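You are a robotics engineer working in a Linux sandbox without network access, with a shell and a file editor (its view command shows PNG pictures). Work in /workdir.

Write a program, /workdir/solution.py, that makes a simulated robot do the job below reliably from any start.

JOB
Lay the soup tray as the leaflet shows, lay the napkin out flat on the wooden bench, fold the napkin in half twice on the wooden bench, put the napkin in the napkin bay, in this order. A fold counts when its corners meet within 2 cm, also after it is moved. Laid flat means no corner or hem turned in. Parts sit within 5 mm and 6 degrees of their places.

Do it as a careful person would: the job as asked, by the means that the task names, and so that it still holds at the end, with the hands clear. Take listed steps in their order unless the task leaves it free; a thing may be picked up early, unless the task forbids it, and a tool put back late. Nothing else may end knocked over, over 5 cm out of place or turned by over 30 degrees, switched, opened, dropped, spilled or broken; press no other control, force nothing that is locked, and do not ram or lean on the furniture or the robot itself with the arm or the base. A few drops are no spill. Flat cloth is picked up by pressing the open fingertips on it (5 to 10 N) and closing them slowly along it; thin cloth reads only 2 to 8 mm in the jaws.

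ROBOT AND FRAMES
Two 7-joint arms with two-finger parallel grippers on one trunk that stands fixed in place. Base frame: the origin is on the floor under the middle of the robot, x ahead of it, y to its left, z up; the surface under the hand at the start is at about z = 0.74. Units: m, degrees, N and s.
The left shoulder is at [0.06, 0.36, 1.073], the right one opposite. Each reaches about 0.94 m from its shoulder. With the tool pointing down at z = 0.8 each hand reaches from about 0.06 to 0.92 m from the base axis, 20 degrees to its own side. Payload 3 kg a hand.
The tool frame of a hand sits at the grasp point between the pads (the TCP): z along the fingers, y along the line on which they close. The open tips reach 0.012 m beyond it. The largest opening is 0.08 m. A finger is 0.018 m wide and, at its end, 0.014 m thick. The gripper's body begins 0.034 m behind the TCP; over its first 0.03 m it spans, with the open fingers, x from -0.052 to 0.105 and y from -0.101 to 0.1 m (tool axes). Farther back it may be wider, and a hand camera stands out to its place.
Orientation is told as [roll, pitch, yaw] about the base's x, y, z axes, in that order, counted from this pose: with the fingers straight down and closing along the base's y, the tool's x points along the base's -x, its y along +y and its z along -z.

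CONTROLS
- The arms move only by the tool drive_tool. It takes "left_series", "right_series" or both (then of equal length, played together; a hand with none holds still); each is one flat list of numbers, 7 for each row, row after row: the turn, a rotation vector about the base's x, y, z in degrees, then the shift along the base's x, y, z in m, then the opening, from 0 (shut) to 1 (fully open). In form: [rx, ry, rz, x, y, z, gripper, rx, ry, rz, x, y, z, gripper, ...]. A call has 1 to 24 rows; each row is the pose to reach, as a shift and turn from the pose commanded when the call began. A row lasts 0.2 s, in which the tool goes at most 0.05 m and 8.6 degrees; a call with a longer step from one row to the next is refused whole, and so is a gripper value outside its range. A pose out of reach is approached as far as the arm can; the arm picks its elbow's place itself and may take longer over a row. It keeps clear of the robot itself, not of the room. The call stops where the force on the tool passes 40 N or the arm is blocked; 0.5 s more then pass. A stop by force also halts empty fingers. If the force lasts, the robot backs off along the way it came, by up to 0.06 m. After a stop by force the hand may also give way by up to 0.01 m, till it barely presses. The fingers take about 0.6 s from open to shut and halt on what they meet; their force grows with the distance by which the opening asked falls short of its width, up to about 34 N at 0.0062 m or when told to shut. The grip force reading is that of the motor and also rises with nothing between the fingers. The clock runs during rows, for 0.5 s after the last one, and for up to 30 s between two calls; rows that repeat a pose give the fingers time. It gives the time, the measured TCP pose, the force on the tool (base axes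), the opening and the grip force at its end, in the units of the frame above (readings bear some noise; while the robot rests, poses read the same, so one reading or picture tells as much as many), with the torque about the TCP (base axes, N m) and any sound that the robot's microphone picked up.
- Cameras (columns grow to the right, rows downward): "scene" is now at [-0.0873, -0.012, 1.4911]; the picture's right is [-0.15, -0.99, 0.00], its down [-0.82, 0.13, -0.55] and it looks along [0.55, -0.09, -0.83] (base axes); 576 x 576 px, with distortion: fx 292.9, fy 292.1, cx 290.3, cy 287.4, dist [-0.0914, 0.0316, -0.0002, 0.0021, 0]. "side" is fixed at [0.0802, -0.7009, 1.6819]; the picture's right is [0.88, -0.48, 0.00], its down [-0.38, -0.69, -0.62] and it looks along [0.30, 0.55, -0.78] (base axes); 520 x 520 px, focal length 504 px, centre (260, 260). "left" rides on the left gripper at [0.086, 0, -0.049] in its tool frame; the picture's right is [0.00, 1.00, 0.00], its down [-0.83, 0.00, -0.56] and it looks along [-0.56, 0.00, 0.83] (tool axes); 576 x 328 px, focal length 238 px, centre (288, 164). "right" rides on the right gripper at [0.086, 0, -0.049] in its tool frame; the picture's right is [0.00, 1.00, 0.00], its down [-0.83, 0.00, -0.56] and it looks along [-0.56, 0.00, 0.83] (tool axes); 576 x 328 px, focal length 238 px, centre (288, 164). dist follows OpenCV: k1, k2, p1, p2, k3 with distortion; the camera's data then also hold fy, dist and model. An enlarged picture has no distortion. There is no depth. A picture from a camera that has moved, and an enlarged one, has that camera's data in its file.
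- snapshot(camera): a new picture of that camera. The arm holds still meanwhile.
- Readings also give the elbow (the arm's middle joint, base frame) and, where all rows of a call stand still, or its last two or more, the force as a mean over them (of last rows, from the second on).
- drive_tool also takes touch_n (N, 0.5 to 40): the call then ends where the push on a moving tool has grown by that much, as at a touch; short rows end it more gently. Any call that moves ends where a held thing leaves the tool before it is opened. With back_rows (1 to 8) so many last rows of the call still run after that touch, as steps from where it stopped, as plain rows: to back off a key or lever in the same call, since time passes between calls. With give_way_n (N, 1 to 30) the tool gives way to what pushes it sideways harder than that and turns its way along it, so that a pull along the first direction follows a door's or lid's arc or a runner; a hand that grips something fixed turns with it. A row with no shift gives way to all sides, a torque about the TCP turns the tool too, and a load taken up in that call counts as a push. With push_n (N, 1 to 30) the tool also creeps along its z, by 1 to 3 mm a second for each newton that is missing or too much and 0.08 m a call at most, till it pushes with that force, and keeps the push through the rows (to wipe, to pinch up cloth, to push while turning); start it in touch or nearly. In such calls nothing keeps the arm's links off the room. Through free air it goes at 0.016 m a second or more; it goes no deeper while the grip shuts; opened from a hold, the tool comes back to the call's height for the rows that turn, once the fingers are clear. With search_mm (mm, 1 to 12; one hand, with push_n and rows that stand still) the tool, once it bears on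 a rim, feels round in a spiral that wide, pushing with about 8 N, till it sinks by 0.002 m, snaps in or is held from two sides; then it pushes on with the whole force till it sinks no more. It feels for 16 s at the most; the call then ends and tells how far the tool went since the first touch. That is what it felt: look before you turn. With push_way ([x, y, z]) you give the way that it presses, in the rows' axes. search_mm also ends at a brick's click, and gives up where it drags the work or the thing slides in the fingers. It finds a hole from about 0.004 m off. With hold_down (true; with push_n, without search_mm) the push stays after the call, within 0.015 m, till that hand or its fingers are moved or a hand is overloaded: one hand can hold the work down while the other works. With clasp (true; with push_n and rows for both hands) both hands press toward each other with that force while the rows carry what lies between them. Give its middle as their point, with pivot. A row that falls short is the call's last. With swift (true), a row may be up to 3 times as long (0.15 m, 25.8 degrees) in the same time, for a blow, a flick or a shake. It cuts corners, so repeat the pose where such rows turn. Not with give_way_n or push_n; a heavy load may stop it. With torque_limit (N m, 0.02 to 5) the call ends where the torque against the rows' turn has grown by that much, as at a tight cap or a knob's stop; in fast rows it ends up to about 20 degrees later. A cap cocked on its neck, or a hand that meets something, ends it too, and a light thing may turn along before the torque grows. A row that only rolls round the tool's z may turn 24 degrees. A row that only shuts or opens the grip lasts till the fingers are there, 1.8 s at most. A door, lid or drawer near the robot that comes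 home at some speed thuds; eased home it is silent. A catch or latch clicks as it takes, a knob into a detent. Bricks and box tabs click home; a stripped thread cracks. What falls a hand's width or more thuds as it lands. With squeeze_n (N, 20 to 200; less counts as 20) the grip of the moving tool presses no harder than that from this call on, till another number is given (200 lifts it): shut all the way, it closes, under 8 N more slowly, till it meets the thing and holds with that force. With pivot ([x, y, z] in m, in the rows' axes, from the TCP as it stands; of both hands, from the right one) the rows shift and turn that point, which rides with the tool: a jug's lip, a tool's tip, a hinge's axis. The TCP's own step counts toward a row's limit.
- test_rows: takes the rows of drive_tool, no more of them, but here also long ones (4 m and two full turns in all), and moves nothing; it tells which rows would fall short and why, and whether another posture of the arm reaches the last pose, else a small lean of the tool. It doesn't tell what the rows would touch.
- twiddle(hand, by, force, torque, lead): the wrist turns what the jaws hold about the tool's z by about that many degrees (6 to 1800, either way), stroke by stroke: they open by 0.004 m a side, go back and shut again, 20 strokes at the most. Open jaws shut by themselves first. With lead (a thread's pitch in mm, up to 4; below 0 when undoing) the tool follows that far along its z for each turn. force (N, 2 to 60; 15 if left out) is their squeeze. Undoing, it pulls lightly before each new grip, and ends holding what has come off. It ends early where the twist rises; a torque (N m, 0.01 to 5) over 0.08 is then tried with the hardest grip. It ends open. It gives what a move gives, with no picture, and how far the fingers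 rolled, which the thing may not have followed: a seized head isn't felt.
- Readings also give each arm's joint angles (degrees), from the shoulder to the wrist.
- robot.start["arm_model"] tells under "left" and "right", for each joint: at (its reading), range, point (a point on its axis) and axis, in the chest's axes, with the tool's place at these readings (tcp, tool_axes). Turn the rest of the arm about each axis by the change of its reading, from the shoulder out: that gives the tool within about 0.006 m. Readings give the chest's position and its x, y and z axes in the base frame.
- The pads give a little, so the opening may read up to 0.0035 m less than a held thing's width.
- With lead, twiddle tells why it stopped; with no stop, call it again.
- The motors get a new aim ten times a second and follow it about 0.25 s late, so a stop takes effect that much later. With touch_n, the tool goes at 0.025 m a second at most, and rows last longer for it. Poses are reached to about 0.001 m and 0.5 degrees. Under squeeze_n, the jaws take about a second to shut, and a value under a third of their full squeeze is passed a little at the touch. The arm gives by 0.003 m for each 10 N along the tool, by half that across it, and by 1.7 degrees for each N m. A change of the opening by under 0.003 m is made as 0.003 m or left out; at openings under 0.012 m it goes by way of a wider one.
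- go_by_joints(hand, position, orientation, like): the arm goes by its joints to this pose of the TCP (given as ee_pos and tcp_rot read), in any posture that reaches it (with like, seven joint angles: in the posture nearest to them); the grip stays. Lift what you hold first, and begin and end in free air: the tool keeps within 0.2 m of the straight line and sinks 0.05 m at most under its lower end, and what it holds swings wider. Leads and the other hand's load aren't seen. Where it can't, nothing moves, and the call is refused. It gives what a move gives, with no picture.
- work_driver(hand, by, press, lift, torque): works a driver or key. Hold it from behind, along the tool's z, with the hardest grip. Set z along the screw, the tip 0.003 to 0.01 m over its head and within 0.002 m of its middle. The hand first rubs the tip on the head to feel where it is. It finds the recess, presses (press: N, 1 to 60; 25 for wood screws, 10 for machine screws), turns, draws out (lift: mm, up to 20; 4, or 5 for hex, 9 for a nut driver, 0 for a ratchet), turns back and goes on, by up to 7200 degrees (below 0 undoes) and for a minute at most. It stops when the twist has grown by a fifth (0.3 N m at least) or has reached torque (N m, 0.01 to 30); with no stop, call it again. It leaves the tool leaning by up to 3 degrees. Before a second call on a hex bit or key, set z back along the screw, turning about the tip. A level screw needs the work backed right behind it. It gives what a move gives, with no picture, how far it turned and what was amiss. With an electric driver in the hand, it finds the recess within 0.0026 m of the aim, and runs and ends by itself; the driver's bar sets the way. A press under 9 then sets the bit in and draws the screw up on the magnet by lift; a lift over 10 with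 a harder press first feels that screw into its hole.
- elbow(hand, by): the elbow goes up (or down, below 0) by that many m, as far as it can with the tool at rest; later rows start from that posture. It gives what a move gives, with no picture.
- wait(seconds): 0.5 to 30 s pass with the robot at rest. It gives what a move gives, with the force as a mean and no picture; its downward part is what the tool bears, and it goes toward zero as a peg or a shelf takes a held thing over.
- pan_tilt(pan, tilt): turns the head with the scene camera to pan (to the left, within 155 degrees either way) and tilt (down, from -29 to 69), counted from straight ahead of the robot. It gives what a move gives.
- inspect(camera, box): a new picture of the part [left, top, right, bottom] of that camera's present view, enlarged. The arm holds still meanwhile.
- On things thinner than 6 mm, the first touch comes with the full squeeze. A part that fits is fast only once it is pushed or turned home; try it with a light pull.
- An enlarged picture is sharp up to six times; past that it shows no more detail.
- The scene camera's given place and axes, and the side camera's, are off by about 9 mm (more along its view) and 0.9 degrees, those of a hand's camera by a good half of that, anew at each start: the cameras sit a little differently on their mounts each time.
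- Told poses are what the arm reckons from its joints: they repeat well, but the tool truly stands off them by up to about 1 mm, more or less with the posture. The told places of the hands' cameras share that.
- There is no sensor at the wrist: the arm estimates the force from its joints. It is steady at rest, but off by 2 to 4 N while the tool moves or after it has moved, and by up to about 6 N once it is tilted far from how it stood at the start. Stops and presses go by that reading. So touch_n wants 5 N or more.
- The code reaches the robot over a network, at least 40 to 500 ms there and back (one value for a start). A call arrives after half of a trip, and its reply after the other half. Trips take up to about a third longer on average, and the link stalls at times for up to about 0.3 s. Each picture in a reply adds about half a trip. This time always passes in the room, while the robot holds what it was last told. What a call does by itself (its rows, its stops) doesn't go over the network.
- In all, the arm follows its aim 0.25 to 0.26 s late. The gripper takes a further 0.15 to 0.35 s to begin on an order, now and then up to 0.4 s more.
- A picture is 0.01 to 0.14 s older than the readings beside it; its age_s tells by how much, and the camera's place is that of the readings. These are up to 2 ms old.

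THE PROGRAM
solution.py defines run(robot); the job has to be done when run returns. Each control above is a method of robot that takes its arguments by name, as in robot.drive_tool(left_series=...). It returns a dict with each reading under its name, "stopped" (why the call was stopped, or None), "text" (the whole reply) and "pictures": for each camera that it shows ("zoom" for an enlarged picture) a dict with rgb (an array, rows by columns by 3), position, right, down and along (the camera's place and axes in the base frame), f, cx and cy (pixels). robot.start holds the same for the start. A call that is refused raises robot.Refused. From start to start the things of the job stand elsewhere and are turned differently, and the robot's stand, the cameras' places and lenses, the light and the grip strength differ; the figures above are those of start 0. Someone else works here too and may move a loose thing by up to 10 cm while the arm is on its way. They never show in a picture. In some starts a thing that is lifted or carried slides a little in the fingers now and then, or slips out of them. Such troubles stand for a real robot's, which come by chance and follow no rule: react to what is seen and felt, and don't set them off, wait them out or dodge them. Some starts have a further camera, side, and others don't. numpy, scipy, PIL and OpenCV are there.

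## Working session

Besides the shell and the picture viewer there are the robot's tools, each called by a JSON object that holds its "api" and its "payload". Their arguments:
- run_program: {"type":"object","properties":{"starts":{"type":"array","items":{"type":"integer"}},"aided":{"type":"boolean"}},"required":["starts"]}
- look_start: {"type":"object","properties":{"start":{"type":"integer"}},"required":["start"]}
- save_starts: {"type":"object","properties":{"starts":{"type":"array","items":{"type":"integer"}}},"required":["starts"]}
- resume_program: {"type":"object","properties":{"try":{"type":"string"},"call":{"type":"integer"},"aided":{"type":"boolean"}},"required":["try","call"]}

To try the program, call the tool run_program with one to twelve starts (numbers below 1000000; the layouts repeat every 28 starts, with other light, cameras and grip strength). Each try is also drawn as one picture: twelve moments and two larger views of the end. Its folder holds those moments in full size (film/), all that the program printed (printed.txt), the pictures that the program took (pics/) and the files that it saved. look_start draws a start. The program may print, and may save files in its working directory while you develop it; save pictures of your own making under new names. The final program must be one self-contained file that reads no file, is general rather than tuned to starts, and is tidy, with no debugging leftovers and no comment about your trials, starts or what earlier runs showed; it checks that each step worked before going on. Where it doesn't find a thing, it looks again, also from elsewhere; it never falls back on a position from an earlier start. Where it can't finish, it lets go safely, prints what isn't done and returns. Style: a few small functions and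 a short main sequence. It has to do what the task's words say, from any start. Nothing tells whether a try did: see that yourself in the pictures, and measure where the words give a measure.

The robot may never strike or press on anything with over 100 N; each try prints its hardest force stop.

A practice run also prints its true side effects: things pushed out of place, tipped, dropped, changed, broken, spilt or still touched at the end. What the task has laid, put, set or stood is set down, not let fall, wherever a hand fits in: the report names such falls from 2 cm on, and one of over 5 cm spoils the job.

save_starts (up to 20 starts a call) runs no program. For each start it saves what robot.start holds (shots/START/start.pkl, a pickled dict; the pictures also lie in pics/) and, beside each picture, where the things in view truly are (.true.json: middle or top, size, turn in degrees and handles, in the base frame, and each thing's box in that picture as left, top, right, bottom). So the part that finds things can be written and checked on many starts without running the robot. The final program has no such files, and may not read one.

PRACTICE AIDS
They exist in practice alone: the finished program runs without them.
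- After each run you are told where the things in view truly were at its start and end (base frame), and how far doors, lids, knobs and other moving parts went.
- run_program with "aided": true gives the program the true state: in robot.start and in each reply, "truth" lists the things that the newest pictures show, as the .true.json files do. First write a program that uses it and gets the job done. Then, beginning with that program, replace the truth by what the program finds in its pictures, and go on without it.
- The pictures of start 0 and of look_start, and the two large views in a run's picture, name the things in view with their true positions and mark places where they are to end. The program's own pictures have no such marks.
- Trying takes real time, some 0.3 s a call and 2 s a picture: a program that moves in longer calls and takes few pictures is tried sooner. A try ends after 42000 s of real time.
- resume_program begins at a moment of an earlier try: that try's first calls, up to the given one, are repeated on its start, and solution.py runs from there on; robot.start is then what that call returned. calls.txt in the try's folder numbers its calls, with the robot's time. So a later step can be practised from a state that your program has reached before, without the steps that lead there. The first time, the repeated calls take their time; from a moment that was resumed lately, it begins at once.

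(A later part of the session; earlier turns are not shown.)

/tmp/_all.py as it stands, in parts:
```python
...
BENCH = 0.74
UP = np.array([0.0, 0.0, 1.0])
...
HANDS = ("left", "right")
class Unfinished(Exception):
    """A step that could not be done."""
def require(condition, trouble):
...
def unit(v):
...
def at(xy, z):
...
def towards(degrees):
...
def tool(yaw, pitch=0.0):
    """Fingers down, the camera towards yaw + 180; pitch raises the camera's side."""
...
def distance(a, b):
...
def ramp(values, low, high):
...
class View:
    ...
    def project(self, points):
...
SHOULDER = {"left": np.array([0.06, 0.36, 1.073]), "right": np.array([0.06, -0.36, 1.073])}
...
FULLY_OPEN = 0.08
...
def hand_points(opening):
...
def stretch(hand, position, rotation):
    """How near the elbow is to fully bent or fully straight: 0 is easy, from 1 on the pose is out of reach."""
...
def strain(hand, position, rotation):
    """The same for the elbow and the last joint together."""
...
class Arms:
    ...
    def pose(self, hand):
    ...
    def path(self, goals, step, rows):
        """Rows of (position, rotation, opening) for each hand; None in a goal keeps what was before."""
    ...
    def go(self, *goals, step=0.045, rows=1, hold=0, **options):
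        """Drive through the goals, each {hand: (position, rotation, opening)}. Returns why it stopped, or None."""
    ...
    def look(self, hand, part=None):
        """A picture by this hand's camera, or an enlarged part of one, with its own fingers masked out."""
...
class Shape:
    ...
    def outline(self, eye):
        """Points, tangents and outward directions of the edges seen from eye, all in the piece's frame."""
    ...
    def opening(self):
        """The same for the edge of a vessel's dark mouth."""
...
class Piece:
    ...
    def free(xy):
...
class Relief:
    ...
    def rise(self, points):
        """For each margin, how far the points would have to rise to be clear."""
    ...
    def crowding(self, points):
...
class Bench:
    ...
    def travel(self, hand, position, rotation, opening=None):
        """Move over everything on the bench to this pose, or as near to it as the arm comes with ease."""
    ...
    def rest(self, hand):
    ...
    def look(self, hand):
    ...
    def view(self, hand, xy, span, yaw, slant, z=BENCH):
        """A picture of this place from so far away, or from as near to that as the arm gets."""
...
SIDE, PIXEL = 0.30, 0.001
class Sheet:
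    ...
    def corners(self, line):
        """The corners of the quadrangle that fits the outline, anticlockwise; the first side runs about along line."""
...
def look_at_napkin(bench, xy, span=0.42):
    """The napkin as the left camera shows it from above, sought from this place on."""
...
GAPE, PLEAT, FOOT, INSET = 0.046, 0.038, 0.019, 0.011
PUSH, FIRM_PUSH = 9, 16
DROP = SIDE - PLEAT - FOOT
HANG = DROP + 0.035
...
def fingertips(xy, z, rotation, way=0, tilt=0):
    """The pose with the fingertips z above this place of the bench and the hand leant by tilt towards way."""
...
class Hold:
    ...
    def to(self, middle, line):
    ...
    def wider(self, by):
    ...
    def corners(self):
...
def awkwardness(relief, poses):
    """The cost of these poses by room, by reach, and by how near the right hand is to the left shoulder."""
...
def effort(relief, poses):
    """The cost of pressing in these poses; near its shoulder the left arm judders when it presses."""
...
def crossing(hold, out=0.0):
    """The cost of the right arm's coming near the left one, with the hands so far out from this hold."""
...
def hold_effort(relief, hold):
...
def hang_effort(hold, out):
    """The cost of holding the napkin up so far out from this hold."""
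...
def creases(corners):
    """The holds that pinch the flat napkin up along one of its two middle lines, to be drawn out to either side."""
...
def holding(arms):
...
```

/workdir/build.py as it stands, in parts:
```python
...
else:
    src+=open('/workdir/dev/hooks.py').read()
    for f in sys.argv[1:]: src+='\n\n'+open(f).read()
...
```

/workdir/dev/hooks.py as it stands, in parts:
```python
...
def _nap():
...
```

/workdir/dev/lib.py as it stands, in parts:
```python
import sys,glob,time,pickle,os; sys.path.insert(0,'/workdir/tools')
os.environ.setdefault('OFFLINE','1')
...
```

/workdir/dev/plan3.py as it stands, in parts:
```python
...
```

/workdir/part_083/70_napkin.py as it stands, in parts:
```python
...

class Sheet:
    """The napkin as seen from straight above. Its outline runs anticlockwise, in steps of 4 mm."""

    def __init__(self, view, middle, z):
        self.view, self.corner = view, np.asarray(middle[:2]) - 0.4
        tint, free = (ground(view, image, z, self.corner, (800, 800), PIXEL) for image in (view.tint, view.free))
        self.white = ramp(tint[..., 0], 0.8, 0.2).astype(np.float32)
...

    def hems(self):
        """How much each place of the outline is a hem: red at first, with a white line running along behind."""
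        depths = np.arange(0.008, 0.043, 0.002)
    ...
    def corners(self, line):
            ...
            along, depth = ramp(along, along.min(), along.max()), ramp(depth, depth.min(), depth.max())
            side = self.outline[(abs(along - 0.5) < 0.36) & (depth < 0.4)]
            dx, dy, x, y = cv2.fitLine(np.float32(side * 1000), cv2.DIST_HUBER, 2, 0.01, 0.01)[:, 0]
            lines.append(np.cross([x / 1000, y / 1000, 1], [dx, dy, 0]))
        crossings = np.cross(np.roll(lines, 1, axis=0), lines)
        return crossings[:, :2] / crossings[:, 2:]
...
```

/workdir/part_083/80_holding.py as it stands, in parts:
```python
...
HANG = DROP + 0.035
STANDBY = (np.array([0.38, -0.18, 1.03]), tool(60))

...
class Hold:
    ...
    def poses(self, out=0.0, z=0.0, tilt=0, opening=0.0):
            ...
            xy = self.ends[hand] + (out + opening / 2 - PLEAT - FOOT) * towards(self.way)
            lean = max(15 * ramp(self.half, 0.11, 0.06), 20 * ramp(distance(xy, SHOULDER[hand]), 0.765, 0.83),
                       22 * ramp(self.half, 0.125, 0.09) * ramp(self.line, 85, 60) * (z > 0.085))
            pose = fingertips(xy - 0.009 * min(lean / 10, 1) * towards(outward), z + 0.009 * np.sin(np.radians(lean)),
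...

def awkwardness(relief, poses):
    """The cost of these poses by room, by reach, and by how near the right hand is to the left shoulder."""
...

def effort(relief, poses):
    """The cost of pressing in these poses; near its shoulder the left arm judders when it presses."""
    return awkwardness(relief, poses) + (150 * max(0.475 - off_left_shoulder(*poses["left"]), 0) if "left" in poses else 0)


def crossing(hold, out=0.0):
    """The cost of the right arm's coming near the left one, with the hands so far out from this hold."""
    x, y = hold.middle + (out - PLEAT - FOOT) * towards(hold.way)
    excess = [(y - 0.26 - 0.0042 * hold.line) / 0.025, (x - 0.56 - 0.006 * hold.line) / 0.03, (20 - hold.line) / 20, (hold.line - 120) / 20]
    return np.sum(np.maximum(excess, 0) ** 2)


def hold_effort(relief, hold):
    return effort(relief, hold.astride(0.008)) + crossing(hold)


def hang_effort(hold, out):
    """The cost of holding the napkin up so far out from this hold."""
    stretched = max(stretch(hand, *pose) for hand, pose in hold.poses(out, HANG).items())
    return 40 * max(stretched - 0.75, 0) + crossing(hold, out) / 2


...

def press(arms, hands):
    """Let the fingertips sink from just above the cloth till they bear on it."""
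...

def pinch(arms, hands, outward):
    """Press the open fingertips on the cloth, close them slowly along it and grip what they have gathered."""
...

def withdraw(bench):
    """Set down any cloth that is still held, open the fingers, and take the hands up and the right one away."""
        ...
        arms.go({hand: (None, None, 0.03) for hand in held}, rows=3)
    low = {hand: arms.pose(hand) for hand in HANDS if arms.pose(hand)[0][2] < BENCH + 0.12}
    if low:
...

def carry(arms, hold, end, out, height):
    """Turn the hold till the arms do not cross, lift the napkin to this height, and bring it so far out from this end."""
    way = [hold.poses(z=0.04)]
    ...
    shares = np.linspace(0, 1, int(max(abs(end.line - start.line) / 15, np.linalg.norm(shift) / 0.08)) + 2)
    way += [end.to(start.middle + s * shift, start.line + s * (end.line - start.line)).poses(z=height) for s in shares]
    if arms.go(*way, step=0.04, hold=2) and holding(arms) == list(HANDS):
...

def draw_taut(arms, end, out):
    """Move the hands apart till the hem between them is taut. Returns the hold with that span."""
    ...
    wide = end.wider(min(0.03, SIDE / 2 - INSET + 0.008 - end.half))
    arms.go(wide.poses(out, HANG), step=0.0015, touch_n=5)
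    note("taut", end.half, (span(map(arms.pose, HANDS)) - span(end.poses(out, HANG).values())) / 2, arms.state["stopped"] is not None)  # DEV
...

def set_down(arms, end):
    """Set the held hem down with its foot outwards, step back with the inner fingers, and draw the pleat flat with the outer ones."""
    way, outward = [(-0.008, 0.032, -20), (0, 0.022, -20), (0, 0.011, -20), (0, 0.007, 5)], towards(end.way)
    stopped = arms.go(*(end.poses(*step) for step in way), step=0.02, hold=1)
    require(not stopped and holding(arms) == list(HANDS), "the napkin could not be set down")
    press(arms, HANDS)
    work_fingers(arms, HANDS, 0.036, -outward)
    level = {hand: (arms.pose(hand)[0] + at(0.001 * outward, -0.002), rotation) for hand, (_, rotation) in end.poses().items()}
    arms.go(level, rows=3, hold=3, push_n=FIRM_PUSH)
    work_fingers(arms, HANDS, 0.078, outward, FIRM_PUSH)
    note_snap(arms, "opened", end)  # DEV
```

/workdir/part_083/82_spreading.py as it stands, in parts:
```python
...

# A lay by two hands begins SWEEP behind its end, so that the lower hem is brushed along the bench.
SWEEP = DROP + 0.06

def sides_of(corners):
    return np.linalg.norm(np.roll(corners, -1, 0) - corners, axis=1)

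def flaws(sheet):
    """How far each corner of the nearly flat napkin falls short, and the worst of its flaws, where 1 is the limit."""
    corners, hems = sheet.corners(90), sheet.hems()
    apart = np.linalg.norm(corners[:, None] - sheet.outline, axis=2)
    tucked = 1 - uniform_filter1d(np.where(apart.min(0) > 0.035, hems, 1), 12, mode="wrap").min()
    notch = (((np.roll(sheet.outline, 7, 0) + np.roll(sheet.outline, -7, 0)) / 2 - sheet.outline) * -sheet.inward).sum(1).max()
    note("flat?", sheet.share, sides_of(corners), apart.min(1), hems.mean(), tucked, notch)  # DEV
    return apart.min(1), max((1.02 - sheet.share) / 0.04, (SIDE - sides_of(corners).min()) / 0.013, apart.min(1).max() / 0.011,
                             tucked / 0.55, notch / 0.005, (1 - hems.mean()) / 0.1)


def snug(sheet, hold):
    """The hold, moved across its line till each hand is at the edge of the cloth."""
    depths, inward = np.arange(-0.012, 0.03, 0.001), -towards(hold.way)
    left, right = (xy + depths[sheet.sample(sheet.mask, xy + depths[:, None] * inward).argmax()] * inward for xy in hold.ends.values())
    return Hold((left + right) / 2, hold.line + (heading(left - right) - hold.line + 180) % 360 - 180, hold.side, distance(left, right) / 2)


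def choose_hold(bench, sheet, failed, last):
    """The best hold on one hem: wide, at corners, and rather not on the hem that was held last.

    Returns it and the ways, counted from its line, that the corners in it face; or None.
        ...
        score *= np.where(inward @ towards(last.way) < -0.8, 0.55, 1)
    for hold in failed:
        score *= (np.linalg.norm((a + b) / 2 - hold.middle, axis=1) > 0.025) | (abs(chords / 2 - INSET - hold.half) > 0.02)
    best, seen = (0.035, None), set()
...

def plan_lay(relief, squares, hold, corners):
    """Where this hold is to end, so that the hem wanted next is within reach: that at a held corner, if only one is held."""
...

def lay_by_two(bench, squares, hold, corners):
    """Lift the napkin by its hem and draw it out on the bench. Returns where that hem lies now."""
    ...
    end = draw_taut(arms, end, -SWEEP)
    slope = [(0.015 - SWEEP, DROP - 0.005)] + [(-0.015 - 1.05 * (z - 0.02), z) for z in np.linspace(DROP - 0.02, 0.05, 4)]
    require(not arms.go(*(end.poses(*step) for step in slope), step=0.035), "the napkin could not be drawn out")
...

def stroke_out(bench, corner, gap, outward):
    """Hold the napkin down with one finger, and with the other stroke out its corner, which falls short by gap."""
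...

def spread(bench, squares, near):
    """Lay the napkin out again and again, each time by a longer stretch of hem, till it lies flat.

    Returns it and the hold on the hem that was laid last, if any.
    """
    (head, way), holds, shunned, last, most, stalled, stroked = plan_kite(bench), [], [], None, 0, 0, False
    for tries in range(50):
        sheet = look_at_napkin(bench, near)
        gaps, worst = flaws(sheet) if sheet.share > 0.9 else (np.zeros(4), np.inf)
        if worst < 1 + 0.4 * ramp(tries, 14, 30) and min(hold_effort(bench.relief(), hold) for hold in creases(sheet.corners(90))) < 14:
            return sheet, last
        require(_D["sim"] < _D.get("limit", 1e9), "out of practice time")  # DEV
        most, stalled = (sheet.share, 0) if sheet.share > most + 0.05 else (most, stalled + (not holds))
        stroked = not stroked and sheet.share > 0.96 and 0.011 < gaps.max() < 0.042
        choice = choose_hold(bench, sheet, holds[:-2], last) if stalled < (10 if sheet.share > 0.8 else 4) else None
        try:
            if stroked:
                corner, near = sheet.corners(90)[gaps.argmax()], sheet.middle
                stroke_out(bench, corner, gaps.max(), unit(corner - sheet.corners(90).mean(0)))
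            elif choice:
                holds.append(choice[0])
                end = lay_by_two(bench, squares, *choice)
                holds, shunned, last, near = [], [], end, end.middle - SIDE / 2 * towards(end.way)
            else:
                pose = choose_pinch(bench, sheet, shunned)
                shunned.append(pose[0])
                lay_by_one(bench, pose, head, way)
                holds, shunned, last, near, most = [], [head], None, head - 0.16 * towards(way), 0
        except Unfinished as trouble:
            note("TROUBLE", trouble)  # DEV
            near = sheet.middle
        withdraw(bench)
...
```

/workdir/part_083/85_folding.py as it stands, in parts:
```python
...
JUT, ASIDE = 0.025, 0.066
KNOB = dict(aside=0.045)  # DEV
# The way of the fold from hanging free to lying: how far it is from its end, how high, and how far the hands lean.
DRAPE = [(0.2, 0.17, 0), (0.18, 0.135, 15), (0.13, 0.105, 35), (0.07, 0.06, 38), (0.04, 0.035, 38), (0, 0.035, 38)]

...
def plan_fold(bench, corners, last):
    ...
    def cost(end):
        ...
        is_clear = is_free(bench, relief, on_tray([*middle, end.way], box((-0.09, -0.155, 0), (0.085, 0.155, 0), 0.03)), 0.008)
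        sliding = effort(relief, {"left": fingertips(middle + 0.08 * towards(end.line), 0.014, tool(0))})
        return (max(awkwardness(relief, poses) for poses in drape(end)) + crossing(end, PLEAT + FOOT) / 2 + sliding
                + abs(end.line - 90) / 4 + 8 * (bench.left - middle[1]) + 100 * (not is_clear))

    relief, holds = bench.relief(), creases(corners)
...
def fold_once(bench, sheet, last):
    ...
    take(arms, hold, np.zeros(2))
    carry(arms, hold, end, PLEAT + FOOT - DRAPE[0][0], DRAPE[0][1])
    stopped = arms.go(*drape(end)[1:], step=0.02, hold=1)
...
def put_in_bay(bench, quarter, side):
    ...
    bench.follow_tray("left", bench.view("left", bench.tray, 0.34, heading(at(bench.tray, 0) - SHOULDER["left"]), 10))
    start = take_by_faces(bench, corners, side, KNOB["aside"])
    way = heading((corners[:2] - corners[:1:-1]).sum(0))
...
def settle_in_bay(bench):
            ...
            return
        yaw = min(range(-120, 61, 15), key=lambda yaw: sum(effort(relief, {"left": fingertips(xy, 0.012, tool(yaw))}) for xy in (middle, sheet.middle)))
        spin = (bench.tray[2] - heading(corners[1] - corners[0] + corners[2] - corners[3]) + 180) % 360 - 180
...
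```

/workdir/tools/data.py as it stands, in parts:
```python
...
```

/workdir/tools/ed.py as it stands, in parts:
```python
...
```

```bash
cd /workdir && cat > /tmp/z.py <<'E'
exec(open('/workdir/dev/lib.py').read())
for n in (97,98):
    v=getview('083_start0',n); print(n,v.rgb.shape,v.picture['f'],v.picture['cx'],v.picture['cy'],v.eye)
E
python /tmp/z.py
```

```text
97 (328, 576, 3) 238.4 288.0 164.0 [0.5729 0.0092 0.994 ]
98 (328, 576, 3) 468.1 283.1 237.7 [0.5727 0.0094 0.9939]
```

```bash
cd /workdir && cat > dev/exp/e84.py <<'E'
def run(robot):
    bench=resumed(robot); arms=bench.arms
    print(bench.front,bench.left,bench.tray)
    sheet=look_at_napkin(bench,(0.55,0.35)); print(sheet.corners(90).round(3))
    for hand,xy in (('left',(0.33,0.46)),('left',(0.40,0.46)),('left',(0.6,0.4)),('right',(0.45,0.2))):
        if hand=='right': bench.rest('left')
        xy=np.array(xy)
        hover(bench,{hand:fingertips(xy,0.012,tool(-60 if hand=='left' else 90))},GAPE)
        out=[]
        for dz in (3,3,3,2,1,1,1,1,1,0,0,-1,-1,-1,-3):
            if dz>0 and arms.state[hand+'_contact_force'][2]>22: continue
            s=arms.go({hand:(arms.pose(hand)[0]-dz*0.001*UP,)})
            out.append('%d:%.1f/%.1f%s'%(dz,1000*(arms.pose(hand)[0][2]-BENCH-.012),arms.state[hand+'_contact_force'][2],s or ''))
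        print(hand,xy,'r %.2f'%distance(xy,SHOULDER[hand]),*out)
        withdraw(bench)
E
bash dev/res.sh 073_start1 dev/exp/e84.py
```

```text
2097 lines
names ok
```

{"api": "resume_program", "payload": {"try": "073_start1", "call": 131, "aided": true}}

```text
start 1: the program ran to its end; ended at 400 s after 84 calls; force stops 0; side effects: none; picture: runs/084_start1/film.png
truly, at the start (base frame, m): soup tray middle [0.436, -0.153, 0.751], turned -178.0 degrees; straw bowl stand middle [0.281, -0.448, 0.762], turned -131.0 degrees; clay soup bowl middle [0.294, -0.688, 0.777], turned -140.0 degrees; soup bowl lid middle [0.443, -0.563, 0.771], turned -90.0 degrees; sauce dish middle [0.644, -0.555, 0.757], turned 13.0 degrees; sauce dish middle [0.577, -0.662, 0.767], turned 66.0 degrees; sauce dish middle [0.498, -0.635, 0.767], turned -90.0 degrees; cork coaster middle [0.43, -0.409, 0.754], turned 9.0 degrees; red clay tumbler middle [0.518, -0.459, 0.786], turned -90.0 degrees; salt shaker middle [0.656, -0.468, 0.769], turned -126.0 degrees; napkin middle [0.785, 0.268, 0.756], its own corners [[0.752, 0.24, 0.741], [0.739, 0.266, 0.772], [0.724, 0.328, 0.741], [0.876, 0.213, 0.741]], 28% lying open; wooden bench top [0.63, -0.2, 0.74], turned -90.0 degrees; napkin bay top [0.497, -0.105, 0.746], turned -178.0 degrees; tray leaflet middle [0.78, -0.171, 0.873], turned -90.0 degrees; table ware board middle [0.44, -0.545, 0.745], turned -90.0 degrees
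truly, at the end (base frame, m): soup tray middle [0.436, -0.153, 0.751], turned -178.0 degrees; straw bowl stand middle [0.281, -0.448, 0.762], turned -131.0 degrees; clay soup bowl middle [0.294, -0.688, 0.777], turned -140.0 degrees; soup bowl lid middle [0.443, -0.563, 0.771], turned -90.0 degrees; sauce dish middle [0.644, -0.555, 0.757], turned 13.0 degrees; sauce dish middle [0.577, -0.662, 0.767], turned 66.0 degrees; sauce dish middle [0.498, -0.635, 0.767], turned -90.0 degrees; cork coaster middle [0.43, -0.409, 0.754], turned 9.0 degrees; red clay tumbler middle [0.518, -0.459, 0.786], turned -90.0 degrees; salt shaker middle [0.656, -0.468, 0.769], turned -126.0 degrees; napkin middle [0.602, 0.247, 0.741], its own corners [[0.388, 0.265, 0.741], [0.588, 0.037, 0.741], [0.815, 0.224, 0.741], [0.622, 0.459, 0.741]], 99% lying open; wooden bench top [0.63, -0.2, 0.74], turned -90.0 degrees; napkin bay top [0.497, -0.105, 0.746], turned -178.0 degrees; tray leaflet middle [0.78, -0.171, 0.873], turned -90.0 degrees
0.22799999999999998 0.4943366994211571 [  0.4346  -0.1535 181.5414]
[[0.815 0.228]
 [0.623 0.457]
 [0.388 0.263]
 [0.584 0.038]]
left [0.33 0.46] r 0.29 3:8.6/0.0 3:5.9/1.3 3:2.4/0.4 2:0.8/0.3 1:0.2/1.6 1:0.2/3.5 1:0.2/7.1 1:0.2/11.1 1:0.2/14.6 0:0.2/14.8 0:0.2/14.8 -1:0.2/14.7 -1:0.2/11.3 -1:0.2/7.0 -3:1.8/0.1
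left [0.4  0.46] r 0.35 3:8.6/0.2 3:5.5/1.0 3:2.6/0.4 2:0.9/1.0 1:0.7/3.6 1:0.6/7.8 1:0.6/10.6 1:0.6/14.7 1:0.6/17.2 0:0.6/17.6 0:0.6/17.7 -1:0.6/14.2 -1:0.6/10.7 -1:0.6/7.7 -3:1.5/0.1
left [0.6 0.4] r 0.54 3:9.2/0.0 3:6.2/-0.9 3:3.5/-1.8 2:2.1/0.0 1:2.0/2.8 1:1.9/5.4 1:1.9/7.6 1:1.9/9.2 1:1.9/11.3 0:1.9/11.9 0:1.9/11.7 -1:1.9/9.2 -1:1.9/7.0 -1:1.9/5.0 -3:2.0/-2.8
right [0.45 0.2 ] r 0.68 3:9.3/-0.5 3:5.7/-0.7 3:2.7/-0.2 2:0.8/-0.2 1:0.3/1.0 1:0.3/1.5 1:0.2/3.8 1:0.1/5.3 1:0.1/7.1 0:0.1/7.1 0:0.1/7.0 -1:0.1/5.3 -1:0.2/3.2 -1:0.2/1.6 -3:1.2/-1.1
```

```bash
cd /workdir
cat > /tmp/e1.py <<'E'
import sys; sys.path.insert(0,'/workdir/tools')
from ed import *
f='80_holding'
swap(f,'def press(arms, hands):','def pinch(','''def press(arms, hands, push=PUSH):
    """Lower the fingertips step by step till each hand bears on the cloth with this force."""
    for _ in range(14):
        missing = {hand: push - arms.state[hand + "_contact_force"][2] for hand in hands}
        if all(abs(force) < 1.3 for force in missing.values()):
            break
        steps = {hand: force / 3000 if force < push - 1.5 else 0.004 for hand, force in missing.items()}
        require(not arms.go({hand: (arms.pose(hand)[0] - step * UP,) for hand, step in steps.items()}), "the fingers met something hard")
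    require(all(arms.pose(hand)[0][2] < BENCH + 0.034 for hand in hands), "something hard lies under the napkin")


def work_fingers(arms, hands, opening, outward):
    """Open or close the fingers slowly while they press; with outward, only the finger on that side moves."""
    goal = {}
    for hand in hands:
        position, rotation = arms.pose(hand)
        closing = at(rotation[:2, 1], 0)
        goal[hand] = position + (opening - arms.opening[hand]) / 2 * (closing[:2] @ outward) * closing, None, opening
    arms.go(goal, rows=10, hold=2 * (opening > 0.012))


''')
sub(f,'''    arms.go(level, rows=3, hold=3, push_n=FIRM_PUSH)
    work_fingers(arms, HANDS, 0.078, outward, FIRM_PUSH)
''','''    arms.go(level, rows=3)
    press(arms, HANDS, FIRM_PUSH)
    work_fingers(arms, HANDS, 0.078, outward)
''')
sub(f,'at(0.001 * outward, -0.002)','at(0.001 * outward, -0.001)')
swap(f,'def awkwardness(','def crossing(','''def effort(relief, poses):
    """The cost of these poses by room, by reach, and by how near the right hand is to the left shoulder."""
    cost = 0
    for hand, (position, rotation) in poses.items():
        strained = strain(hand, position, rotation)
        cost += relief.crowding(hand_points(GAPE) @ rotation.T + position) + 1.5 * strained ** 2 + 40 * max(strained - 0.9, 0)
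    return cost + (150 * max(0.34 - off_left_shoulder(*poses["right"]), 0) if "right" in poses else 0)


def off_left_shoulder(position, rotation):
    return min(distance(position - back * rotation[:, 2], SHOULDER["left"]) for back in (0, 0.207))


def sliding_effort(relief, pose):
    """The cost of sliding with the left hand in this pose; near its shoulder the arm judders when it keeps up a push."""
    return effort(relief, {"left": pose}) + 150 * max(0.475 - off_left_shoulder(*pose), 0)


''')
sub(f,'''    stretched = max(stretch(hand, *pose) for hand, pose in hold.poses(out, HANG).items())
    return 40 * max(stretched - 0.75, 0) + crossing(hold, out) / 2
''','''    poses = hold.poses(out, HANG)
    stretched, (x, y, _) = max(stretch(hand, *pose) for hand, pose in poses.items()), poses["right"][0]
    return 40 * max(stretched - 0.75, 0) + crossing(hold, out) / 2 + 500 * (max(0.26 - x, 0) + max(y - 0.39, 0))
''')
sub(f,'''            lean = max(15 * ramp(self.half, 0.11, 0.06), 20 * ramp(distance(xy, SHOULDER[hand]), 0.765, 0.83),
''','''            wrist = xy + 0.207 * np.sin(np.radians(max(tilt, 0))) * towards(self.way)
            lean = max(15 * ramp(self.half, 0.11, 0.06), 20 * ramp(distance(wrist, SHOULDER[hand]), 0.765, 0.83),
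''')
swap(f,'def withdraw(bench):','    low = {hand','''def lower_cloth(bench, hands):
    """Lower the cloth that these hands hold onto the bench, well in from its edges. Returns why that stopped, or None."""
    relief, poses = bench.relief(), {hand: bench.arms.pose(hand) for hand in hands}
    middle = np.mean([position for position, _ in poses.values()], axis=0)
    shift = (middle[2] > BENCH + 0.1) * at(np.clip(middle[:2], (bench.front + 0.2, -1), (1, bench.left - 0.13)) - middle[:2], 0)
    drop = max(-max(relief.rise(hand_points(GAPE) @ r.T + p + shift)[1] for p, r in poses.values()) - 0.006, 0)
    return bench.arms.go(*({hand: (p + shift - z * UP,) for hand, (p, _) in poses.items()} for z in (0, drop)), step=0.03)


def withdraw(bench):
    """Set down any cloth that is still held, open the fingers, and take the hands up and the right one away."""
    arms = bench.arms
    if holding(arms) and lower_cloth(bench, holding(arms)) and holding(arms) == list(HANDS):
        arms.go({"right": (None, None, 0.03)}, rows=3)
        bench.travel("right", *STANDBY)
        lower_cloth(bench, ["left"])
    if holding(arms):
        arms.go({hand: (None, None, 0.03) for hand in holding(arms)}, rows=3)
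''')
sub(f,'def carry(arms, hold, end, out, height):\n    """Turn the hold till the arms do not cross, lift the napkin to this height, and bring it so far out from this end."""',
 'def carry(arms, hold, end, out, height, tilt=0):\n    """Turn the hold till the arms do not cross, lift the napkin to this height, and bring it so far out from this end."""')
sub(f,'start.line + s * (end.line - start.line)).poses(z=height) for s in shares]','start.line + s * (end.line - start.line)).poses(0, height, s * tilt) for s in shares]')
swap(f,'def draw_taut(','    arms.go(wide.poses','''def widest(hold):
    """The hold, as wide as drawing its hem taut can make it."""
    return hold.wider(min(0.03, SIDE / 2 - INSET + 0.008 - hold.half))


def draw_taut(arms, end, out):
    """Move the hands apart till the hem between them is taut. Returns the hold with that span."""
    def span(poses):
        return distance(*(position for position, _ in poses))

    wide = widest(end)
''')
sub(f,'''    way, outward = [(-0.008, 0.032, -20), (0, 0.022, -20), (0, 0.011, -20), (0, 0.007, 5)], towards(end.way)
    stopped = arms.go(*(end.poses(*step) for step in way), step=0.02, hold=1)
''','''    stopped, outward = arms.go(*(end.poses(*step) for step in LANDING), step=0.02, hold=1), towards(end.way)
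''')
sub(f,'''STANDBY = ''','''# A lay by two hands: how far the hands are out from its end, how high, and how far they lean.
# It begins SWEEP behind, so that the lower hem is brushed along the bench.
SWEEP = DROP + 0.06
SLOPE = [(0.015 - SWEEP, DROP - 0.005, 0)] + [(-0.015 - 1.05 * (z - 0.02), z, 0) for z in np.linspace(DROP - 0.02, 0.06, 4)]
LANDING = [(-0.008, 0.04, -26), (0.004, 0.03, -26), (0.004, 0.024, -26), (0, 0.011, -22), (0, 0.007, 5)]
STANDBY = ''')

f='82_spreading'
swap(f,'# A lay by two hands begins','def sides_of','')
swap(f,'def flaws(sheet):','def snug(','''def flaws(sheet):
    """The worst flaw of the nearly flat napkin's outline, where 1 is the limit."""
    corners, hems = sheet.corners(90), sheet.hems()
    apart = np.linalg.norm(corners[:, None] - sheet.outline, axis=2)
    tucked = 1 - uniform_filter1d(np.where(apart.min(0) > 0.035, hems, 1), 12, mode="wrap").min()
    notch = (((np.roll(sheet.outline, 7, 0) + np.roll(sheet.outline, -7, 0)) / 2 - sheet.outline) * -sheet.inward).sum(1).max()
    note("flat?", sheet.share, sides_of(corners), apart.min(1), hems.mean(), tucked, notch)  # DEV
    return max((1.02 - sheet.share) / 0.04, (SIDE - sides_of(corners).min()) / 0.013, apart.min(1).max() / 0.013,
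               tucked / 0.55, notch / 0.005, (1 - hems.mean()) / 0.1)


def dog_ears(bench, sheet):
    """Those corners of the nearly flat napkin that enlarged pictures show to be turned in."""
    corners = sheet.corners(90)
    gaps = [sheet.enlarged(bench.arms, xy + 0.025 * unit(corners.mean(0) - xy), 0.075).bluntness(xy) for xy in corners]
    note_ears(corners, gaps)  # DEV
    return [xy for xy, gap in zip(corners, gaps) if gap > 0.007]


''')
sub(f,'def choose_hold(bench, sheet, failed, last):\n    """The best hold on one hem: wide, at corners, and rather not on the hem that was held last.\n',
 'def choose_hold(bench, sheet, failed, last, ears):\n    """The best hold on one hem: wide, at corners, and rather not on the hem that was held last or at a dog-ear.\n')
sub(f,'''    for hold in failed:
''','''    for xy in ears:
        score *= np.where(np.minimum(*np.linalg.norm([a - xy, b - xy], axis=2)) < 0.05, 0.5, 1)
    for hold in failed:
''')
swap(f,'def plan_lay(','def lay_by_two','''def lay_crowding(relief, end):
    """How near the hands come to other things while they draw the napkin out to this end and let go of it."""
    steps = [*SLOPE[2:], (-0.035, 0.042, -13), *LANDING, (0.01, 0, 0, FULLY_OPEN)]
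    return max(relief.crowding(hand_points(step[3] if step[3:] else 0) @ rotation.T + position)
               for hold in (end, widest(end)) for step in steps for position, rotation in hold.poses(*step).values())


def plan_lay(relief, squares, hold, corners):
    """Where this hold is to end, so that the hem wanted next is within reach: that at a held corner, if only one is held."""
    options, wide, best = [], hold.half > 0.12, (np.inf, None)
    places = [(np.cos(np.radians(corners[0])), 0), (0, 5), (-1, 8)] if len(corners) == 1 else [(0, 0), (-1, 3)]
    for hems in squares:
        for way, (cost, hem, halving) in hems.items():
            folding = min(halving, hems[(way + 90) % 360][2] + 6)
            beside = min(hems[round(hem.line + a) % 360][0] for a in corners or (0, 180))
            later = 0.25 * min(hems[(way + 180) % 360][0], 12) + 0.5 * min(folding, 20) if wide else 0.6 * min(beside, 16)
            for shift, extra in places[:1 if wide else 3] if hem.side == hold.side and cost < 25 else ():
                end = hold.to(hem.middle + shift * (hem.half - hold.half) * towards(hem.line), hem.line)
                options.append((hold_effort(relief, end) + hang_effort(end, -SWEEP) + later + extra, end))
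    for cost, end in sorted(options, key=lambda option: option[0]):
        if cost < best[0]:
            best = min(best, (cost + 2 * lay_crowding(relief, end), end), key=lambda option: option[0])
    require(best[1], "there is no room on the bench for the napkin")
    note("ends", [(str(best[1]), best[0])], lay_crowding(relief, best[1]))  # DEV
    return best[1]


''')
swap(f,'    slope = [(0.015 - SWEEP','    set_down(arms, end)','''    require(not arms.go(*(end.poses(*step) for step in SLOPE), step=0.035), "the napkin could not be drawn out")
''')
swap(f,'def stroke_out(',None,'''def spread(bench, squares, near):
    """Lay the napkin out again and again, each time by a longer stretch of hem, till it lies flat.

    Returns it and the hold on the hem that was laid last, if any.
    """
    (head, way), holds, shunned, last, most, stalled = plan_kite(bench), [], [], None, 0, 0
    for tries in range(60):
        sheet = look_at_napkin(bench, near)
        ears = dog_ears(bench, sheet) if sheet.share > 0.95 else []
        if sheet.share > 0.95 and flaws(sheet) < 1 + 0.4 * ramp(tries, 14, 30) and not ears:
            if min(hold_effort(bench.relief(), hold) for hold in creases(sheet.corners(90))) < 14:
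                return sheet, last
        require(_D["sim"] < _D.get("limit", 1e9), "out of practice time")  # DEV
        most, stalled = (sheet.share, 0) if sheet.share > most + 0.05 else (most, stalled + (not holds))
        choice = choose_hold(bench, sheet, holds[:-2], last, ears) if stalled < (10 if sheet.share > 0.8 else 4) else None
        try:
            if choice:
                holds.append(choice[0])
                end = lay_by_two(bench, squares, *choice)
                holds, shunned, last, near = [], [], end, end.middle - SIDE / 2 * towards(end.way)
            else:
                pose = choose_pinch(bench, sheet, shunned)
                shunned.append(pose[0])
                lay_by_one(bench, pose, head, way)
                holds, shunned, last, near, most = [], [head], None, head - 0.16 * towards(way), 0
        except Unfinished as trouble:
            note("TROUBLE", trouble)  # DEV
            near = sheet.middle
        withdraw(bench)
    raise Unfinished("the napkin could not be laid flat")
''')
f='70_napkin'
sub(f,'''        self.view, self.corner = view, np.asarray(middle[:2]) - 0.4
''','''        self.view, self.z, self.corner = view, z, np.asarray(middle[:2]) - 0.4
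''')
sub(f,'''    def hems(self):
''','''    def enlarged(self, arms, xy, reach):
        """What lies within reach of this place, from an enlarged picture of the left camera, which has not moved since."""
        pixels = self.view.project(np.array([at(xy + reach * towards(a), self.z) for a in range(0, 360, 45)]))
        part = np.clip([pixels.min(0), pixels.max(0)], 0, self.view.free.shape[::-1])
        return Sheet(arms.look("left", [int(value) for value in part.ravel()]), xy, self.z)

    def bluntness(self, xy):
        """How far the corner about here falls short of the point where its two edges meet."""
        k = np.linalg.norm(self.outline - xy, axis=1).argmin()
        edges = [line_through(self.outline[(k + way * np.arange(6, 14)) % len(self.outline)]) for way in (1, -1)]
        point = np.cross(*edges)
        return np.linalg.norm(self.outline - point[:2] / point[2], axis=1).min()

    def hems(self):
''')
sub(f,'''            side = self.outline[(abs(along - 0.5) < 0.36) & (depth < 0.4)]
            dx, dy, x, y = cv2.fitLine(np.float32(side * 1000), cv2.DIST_HUBER, 2, 0.01, 0.01)[:, 0]
            lines.append(np.cross([x / 1000, y / 1000, 1], [dx, dy, 0]))
''','''            lines.append(line_through(self.outline[(abs(along - 0.5) < 0.36) & (depth < 0.4)]))
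''')
sub(f,'''class Sheet:
''','''def line_through(points):
    """The line that fits these points best, in homogeneous form."""
    dx, dy, x, y = cv2.fitLine(np.float32(points * 1000), cv2.DIST_HUBER, 2, 0.01, 0.01)[:, 0]
    return np.cross([x / 1000, y / 1000, 1], [dx, dy, 0])


class Sheet:
''')
f='85_folding'
swap(f,'KNOB = dict','# The way of the fold','')
sub(f,'KNOB["aside"]','0.058')
sub(f,'DRAPE = [(0.2, 0.17, 0), (0.18, 0.135, 15), (0.13, 0.105, 35), (0.07, 0.06, 38)','DRAPE = [(0.19, 0.168, 38), (0.16, 0.138, 38), (0.12, 0.102, 38), (0.07, 0.06, 38)')
sub(f,'''        sliding = effort(relief, {"left": fingertips(middle + 0.08 * towards(end.line), 0.014, tool(0))})
        return (max(awkwardness(relief, poses) for poses in drape(end)) + crossing(end, PLEAT + FOOT) / 2 + sliding
                + abs(end.line - 90) / 4 + 8 * (bench.left - middle[1]) + 100 * (not is_clear))
''','''        sliding, way = sliding_effort(relief, fingertips(middle + 0.08 * towards(end.line), 0.014, tool(0))), drape(end)
        leaning = max(abs(rotation[2, 0]) for poses in way for _, rotation in poses.values())
        return (max(effort(relief, poses) for poses in way) + crossing(end, PLEAT + FOOT) / 2 + sliding + 20 * leaning
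                + abs(end.line - 90) / 4 + 8 * (bench.left - middle[1]) + 100 * (not is_clear))
''')
sub(f,'carry(arms, hold, end, PLEAT + FOOT - DRAPE[0][0], DRAPE[0][1])','carry(arms, hold, end, PLEAT + FOOT - DRAPE[0][0], *DRAPE[0][1:])')
sub(f,'sum(effort(relief, {"left": fingertips(xy, 0.012, tool(yaw))}) for xy in (middle, sheet.middle))','sum(sliding_effort(relief, fingertips(xy, 0.012, tool(yaw))) for xy in (middle, sheet.middle))')
s=open('/workdir/dev/hooks.py').read()
s+='''def note_ears(corners,gaps):
    _nap(); K=_D.get('K')
    note('EARS v%d'%_D['n'],[(round(1000*g,1),None if K is None else int(1000*np.linalg.norm(K[:,:2]-c,axis=1).min())) for c,g in zip(corners,gaps)])
'''
open('/workdir/dev/hooks.py','w').write(s)
E
python /tmp/e1.py && grep -n awkwardness part/*; python dev/plan2.py 0 1 5 11 13 21 22 2>&1 | tail -30; python dev/plan3.py 0 5 11 13 21 | cut -c1-420
```

```text
== 0 front 0.23 left 0.59 tray [  0.44  -0.11 179.  ] 260 1.2s
    0.67,0.18,L50/49.4 0.61,0.26,L60/58.2 0.61,0.25,L100/48.9 0.63,0.17,L40/51.3 0.46,0.39,L40/49.4 0.46,0.42,L20/55.1 0.46,0.38,L40/49.0 0.36,0.33,L70/51.6
    kite (([0.5 0.45] 80) 0) t 35.3
== 1 front 0.23 left 0.49 tray [   0.44   -0.15 -178.  ] 161 0.7s
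    0.60,0.26,L100/48.9 0.66,0.24,L90/52.4 0.60,0.07,L30/48.6 0.65,0.23,L100/49.1 0.48,0.36,L30/48.8 0.48,0.39,L20/50.1 0.38,0.12,L110/48.6 0.53,0.37,L20/49.1
    kite (([0.5 0.44] 80) 0) t 29.8
== 5 front 0.23 left 0.59 tray [  0.42  -0.1  -95.  ] 77 0.5s
    0.60,0.21,L60/61.8 0.62,0.33,L70/62.3 0.59,0.32,L100/58.9 0.63,0.28,L60/55.7 0.36,0.30,L90/61.3 0.40,0.45,L50/63.9 0.36,0.32,L90/58.3 0.36,0.38,L90/54.8
    kite (([0.56 0.45] 60) 0) t 9.0
== 11 front 0.23 left 0.69 tray [  0.44   0.07 -75.  ] 74 0.4s
    0.61,0.35,L80/73.9 0.62,0.37,L80/78.8 0.62,0.37,L80/70.8 0.63,0.43,L80/66.8 0.44,0.44,L60/62.3 0.45,0.45,L60/67.3 0.45,0.45,L60/59.3 0.39,0.51,L70/59.6
    kite (([0.5 0.61] 70) 13.93) t 3.9
== 13 front 0.23 left 0.59 tray [ 0.46 -0.02 87.  ] 85 0.4s
    0.68,0.25,L90/55.5 0.62,0.30,L70/64.3 0.69,0.25,L80/53.8 0.68,0.35,L80/55.5 0.38,0.36,L80/51.6 0.38,0.46,L70/61.8 0.36,0.30,L90/50.8 0.38,0.41,L80/52.8
    kite (([0.62 0.48] 50) 1.436) t 9.2
== 21 front 0.23 left 0.59 tray [  0.45  -0.05 100.  ] 130 0.6s
    0.62,0.25,L100/52.5 0.62,0.30,L70/64.0 0.61,0.27,L100/49.7 0.65,0.33,L80/53.0 0.36,0.31,L90/49.5 0.41,0.44,L70/59.2 0.38,0.30,L90/49.5 0.41,0.41,L70/52.2
    kite (([0.56 0.48] 60) 0.1105) t 14.4
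== 22 front 0.28 left 0.59 tray [  0.48  -0.1  107.  ] 227 1.0s
    0.63,0.28,L90/50.1 0.64,0.34,L80/61.7 0.64,0.25,L100/49.3 0.68,0.28,L90/50.3 0.38,0.28,L90/49.3 0.37,0.39,L80/58.2 0.37,0.22,L100/49.0 0.38,0.28,L90/49.7
    kite (([0.53 0.45] 70) 0) t 25.5
0 lay ([0.6314 0.1701] 40 -1 0.14) (([0.5641 0.3094] 130 -1 0.139) 2.38 ([0.5 0.33] 90 1 0.139) 2.241 last ([0.6314 0.1701] 40 -1 0.14)) | 0 lay ([0.369 0.3363] 70 1 0.14) (([0.5457 0.272] 70 -1 0.139) 0 ([0.5 0.33] 90 1 0.139) 2.241 last ([0.369 0.3363] 70 1 0.14)) | 8.9s
5 lay ([0.6399 0.285] 60 -1 0.14) (([0.4771 0.379] 60 1 0.139) 0 ([0.5 0.39] 90 1 0.139) 7.078 last ([0.6399 0.285] 60 -1 0.14)) | 5 lay ([0.36 0.385] 90 1 0.14) (([0.548 0.385] 90 -1 0.139) 0.4394 ([0.5 0.39] 90 1 0.139) 7.078 last ([0.36 0.385] 90 1 0.14)) | 5.9s
11 lay ([0.6327 0.434] 80 -1 0.14) (([0.4476 0.4666] 80 1 0.139) 0.9781 ([0.56 0.46] 70 1 0.139) 20.18 last ([0.6327 0.434] 80 -1 0.14)) | 11 lay ([0.394 0.5113] 70 1 0.14) (([0.5707 0.447] 70 -1 0.139) 1.357 ([0.56 0.46] 70 1 0.139) 20.18 last ([0.394 0.5113] 70 1 0.14)) | 6.3s
13 lay ([0.6827 0.359] 80 -1 0.14) (([0.4976 0.3916] 80 1 0.139) 0.4956 ([0.54 0.36] 80 1 0.139) 5.589 last ([0.6827 0.359] 80 -1 0.14)) | 13 lay ([0.3873 0.411] 80 1 0.14) (([0.5724 0.3784] 80 -1 0.139) 0.4956 ([0.54 0.36] 80 1 0.139) 5.589 last ([0.3873 0.411] 80 1 0.14)) | 6.2s
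21 lay ([0.6577 0.334] 80 -1 0.14) (([0.4726 0.3666] 80 1 0.139) 0.3029 ([0.5 0.36] 90 1 0.139) 3.411 last ([0.6577 0.334] 80 -1 0.14)) | 21 lay ([0.419 0.4113] 70 1 0.14) (([0.5957 0.347] 70 -1 0.139) 0.4969 ([0.5 0.36] 90 1 0.139) 3.411 last ([0.419 0.4113] 70 1 0.14)) | 6.8s
```

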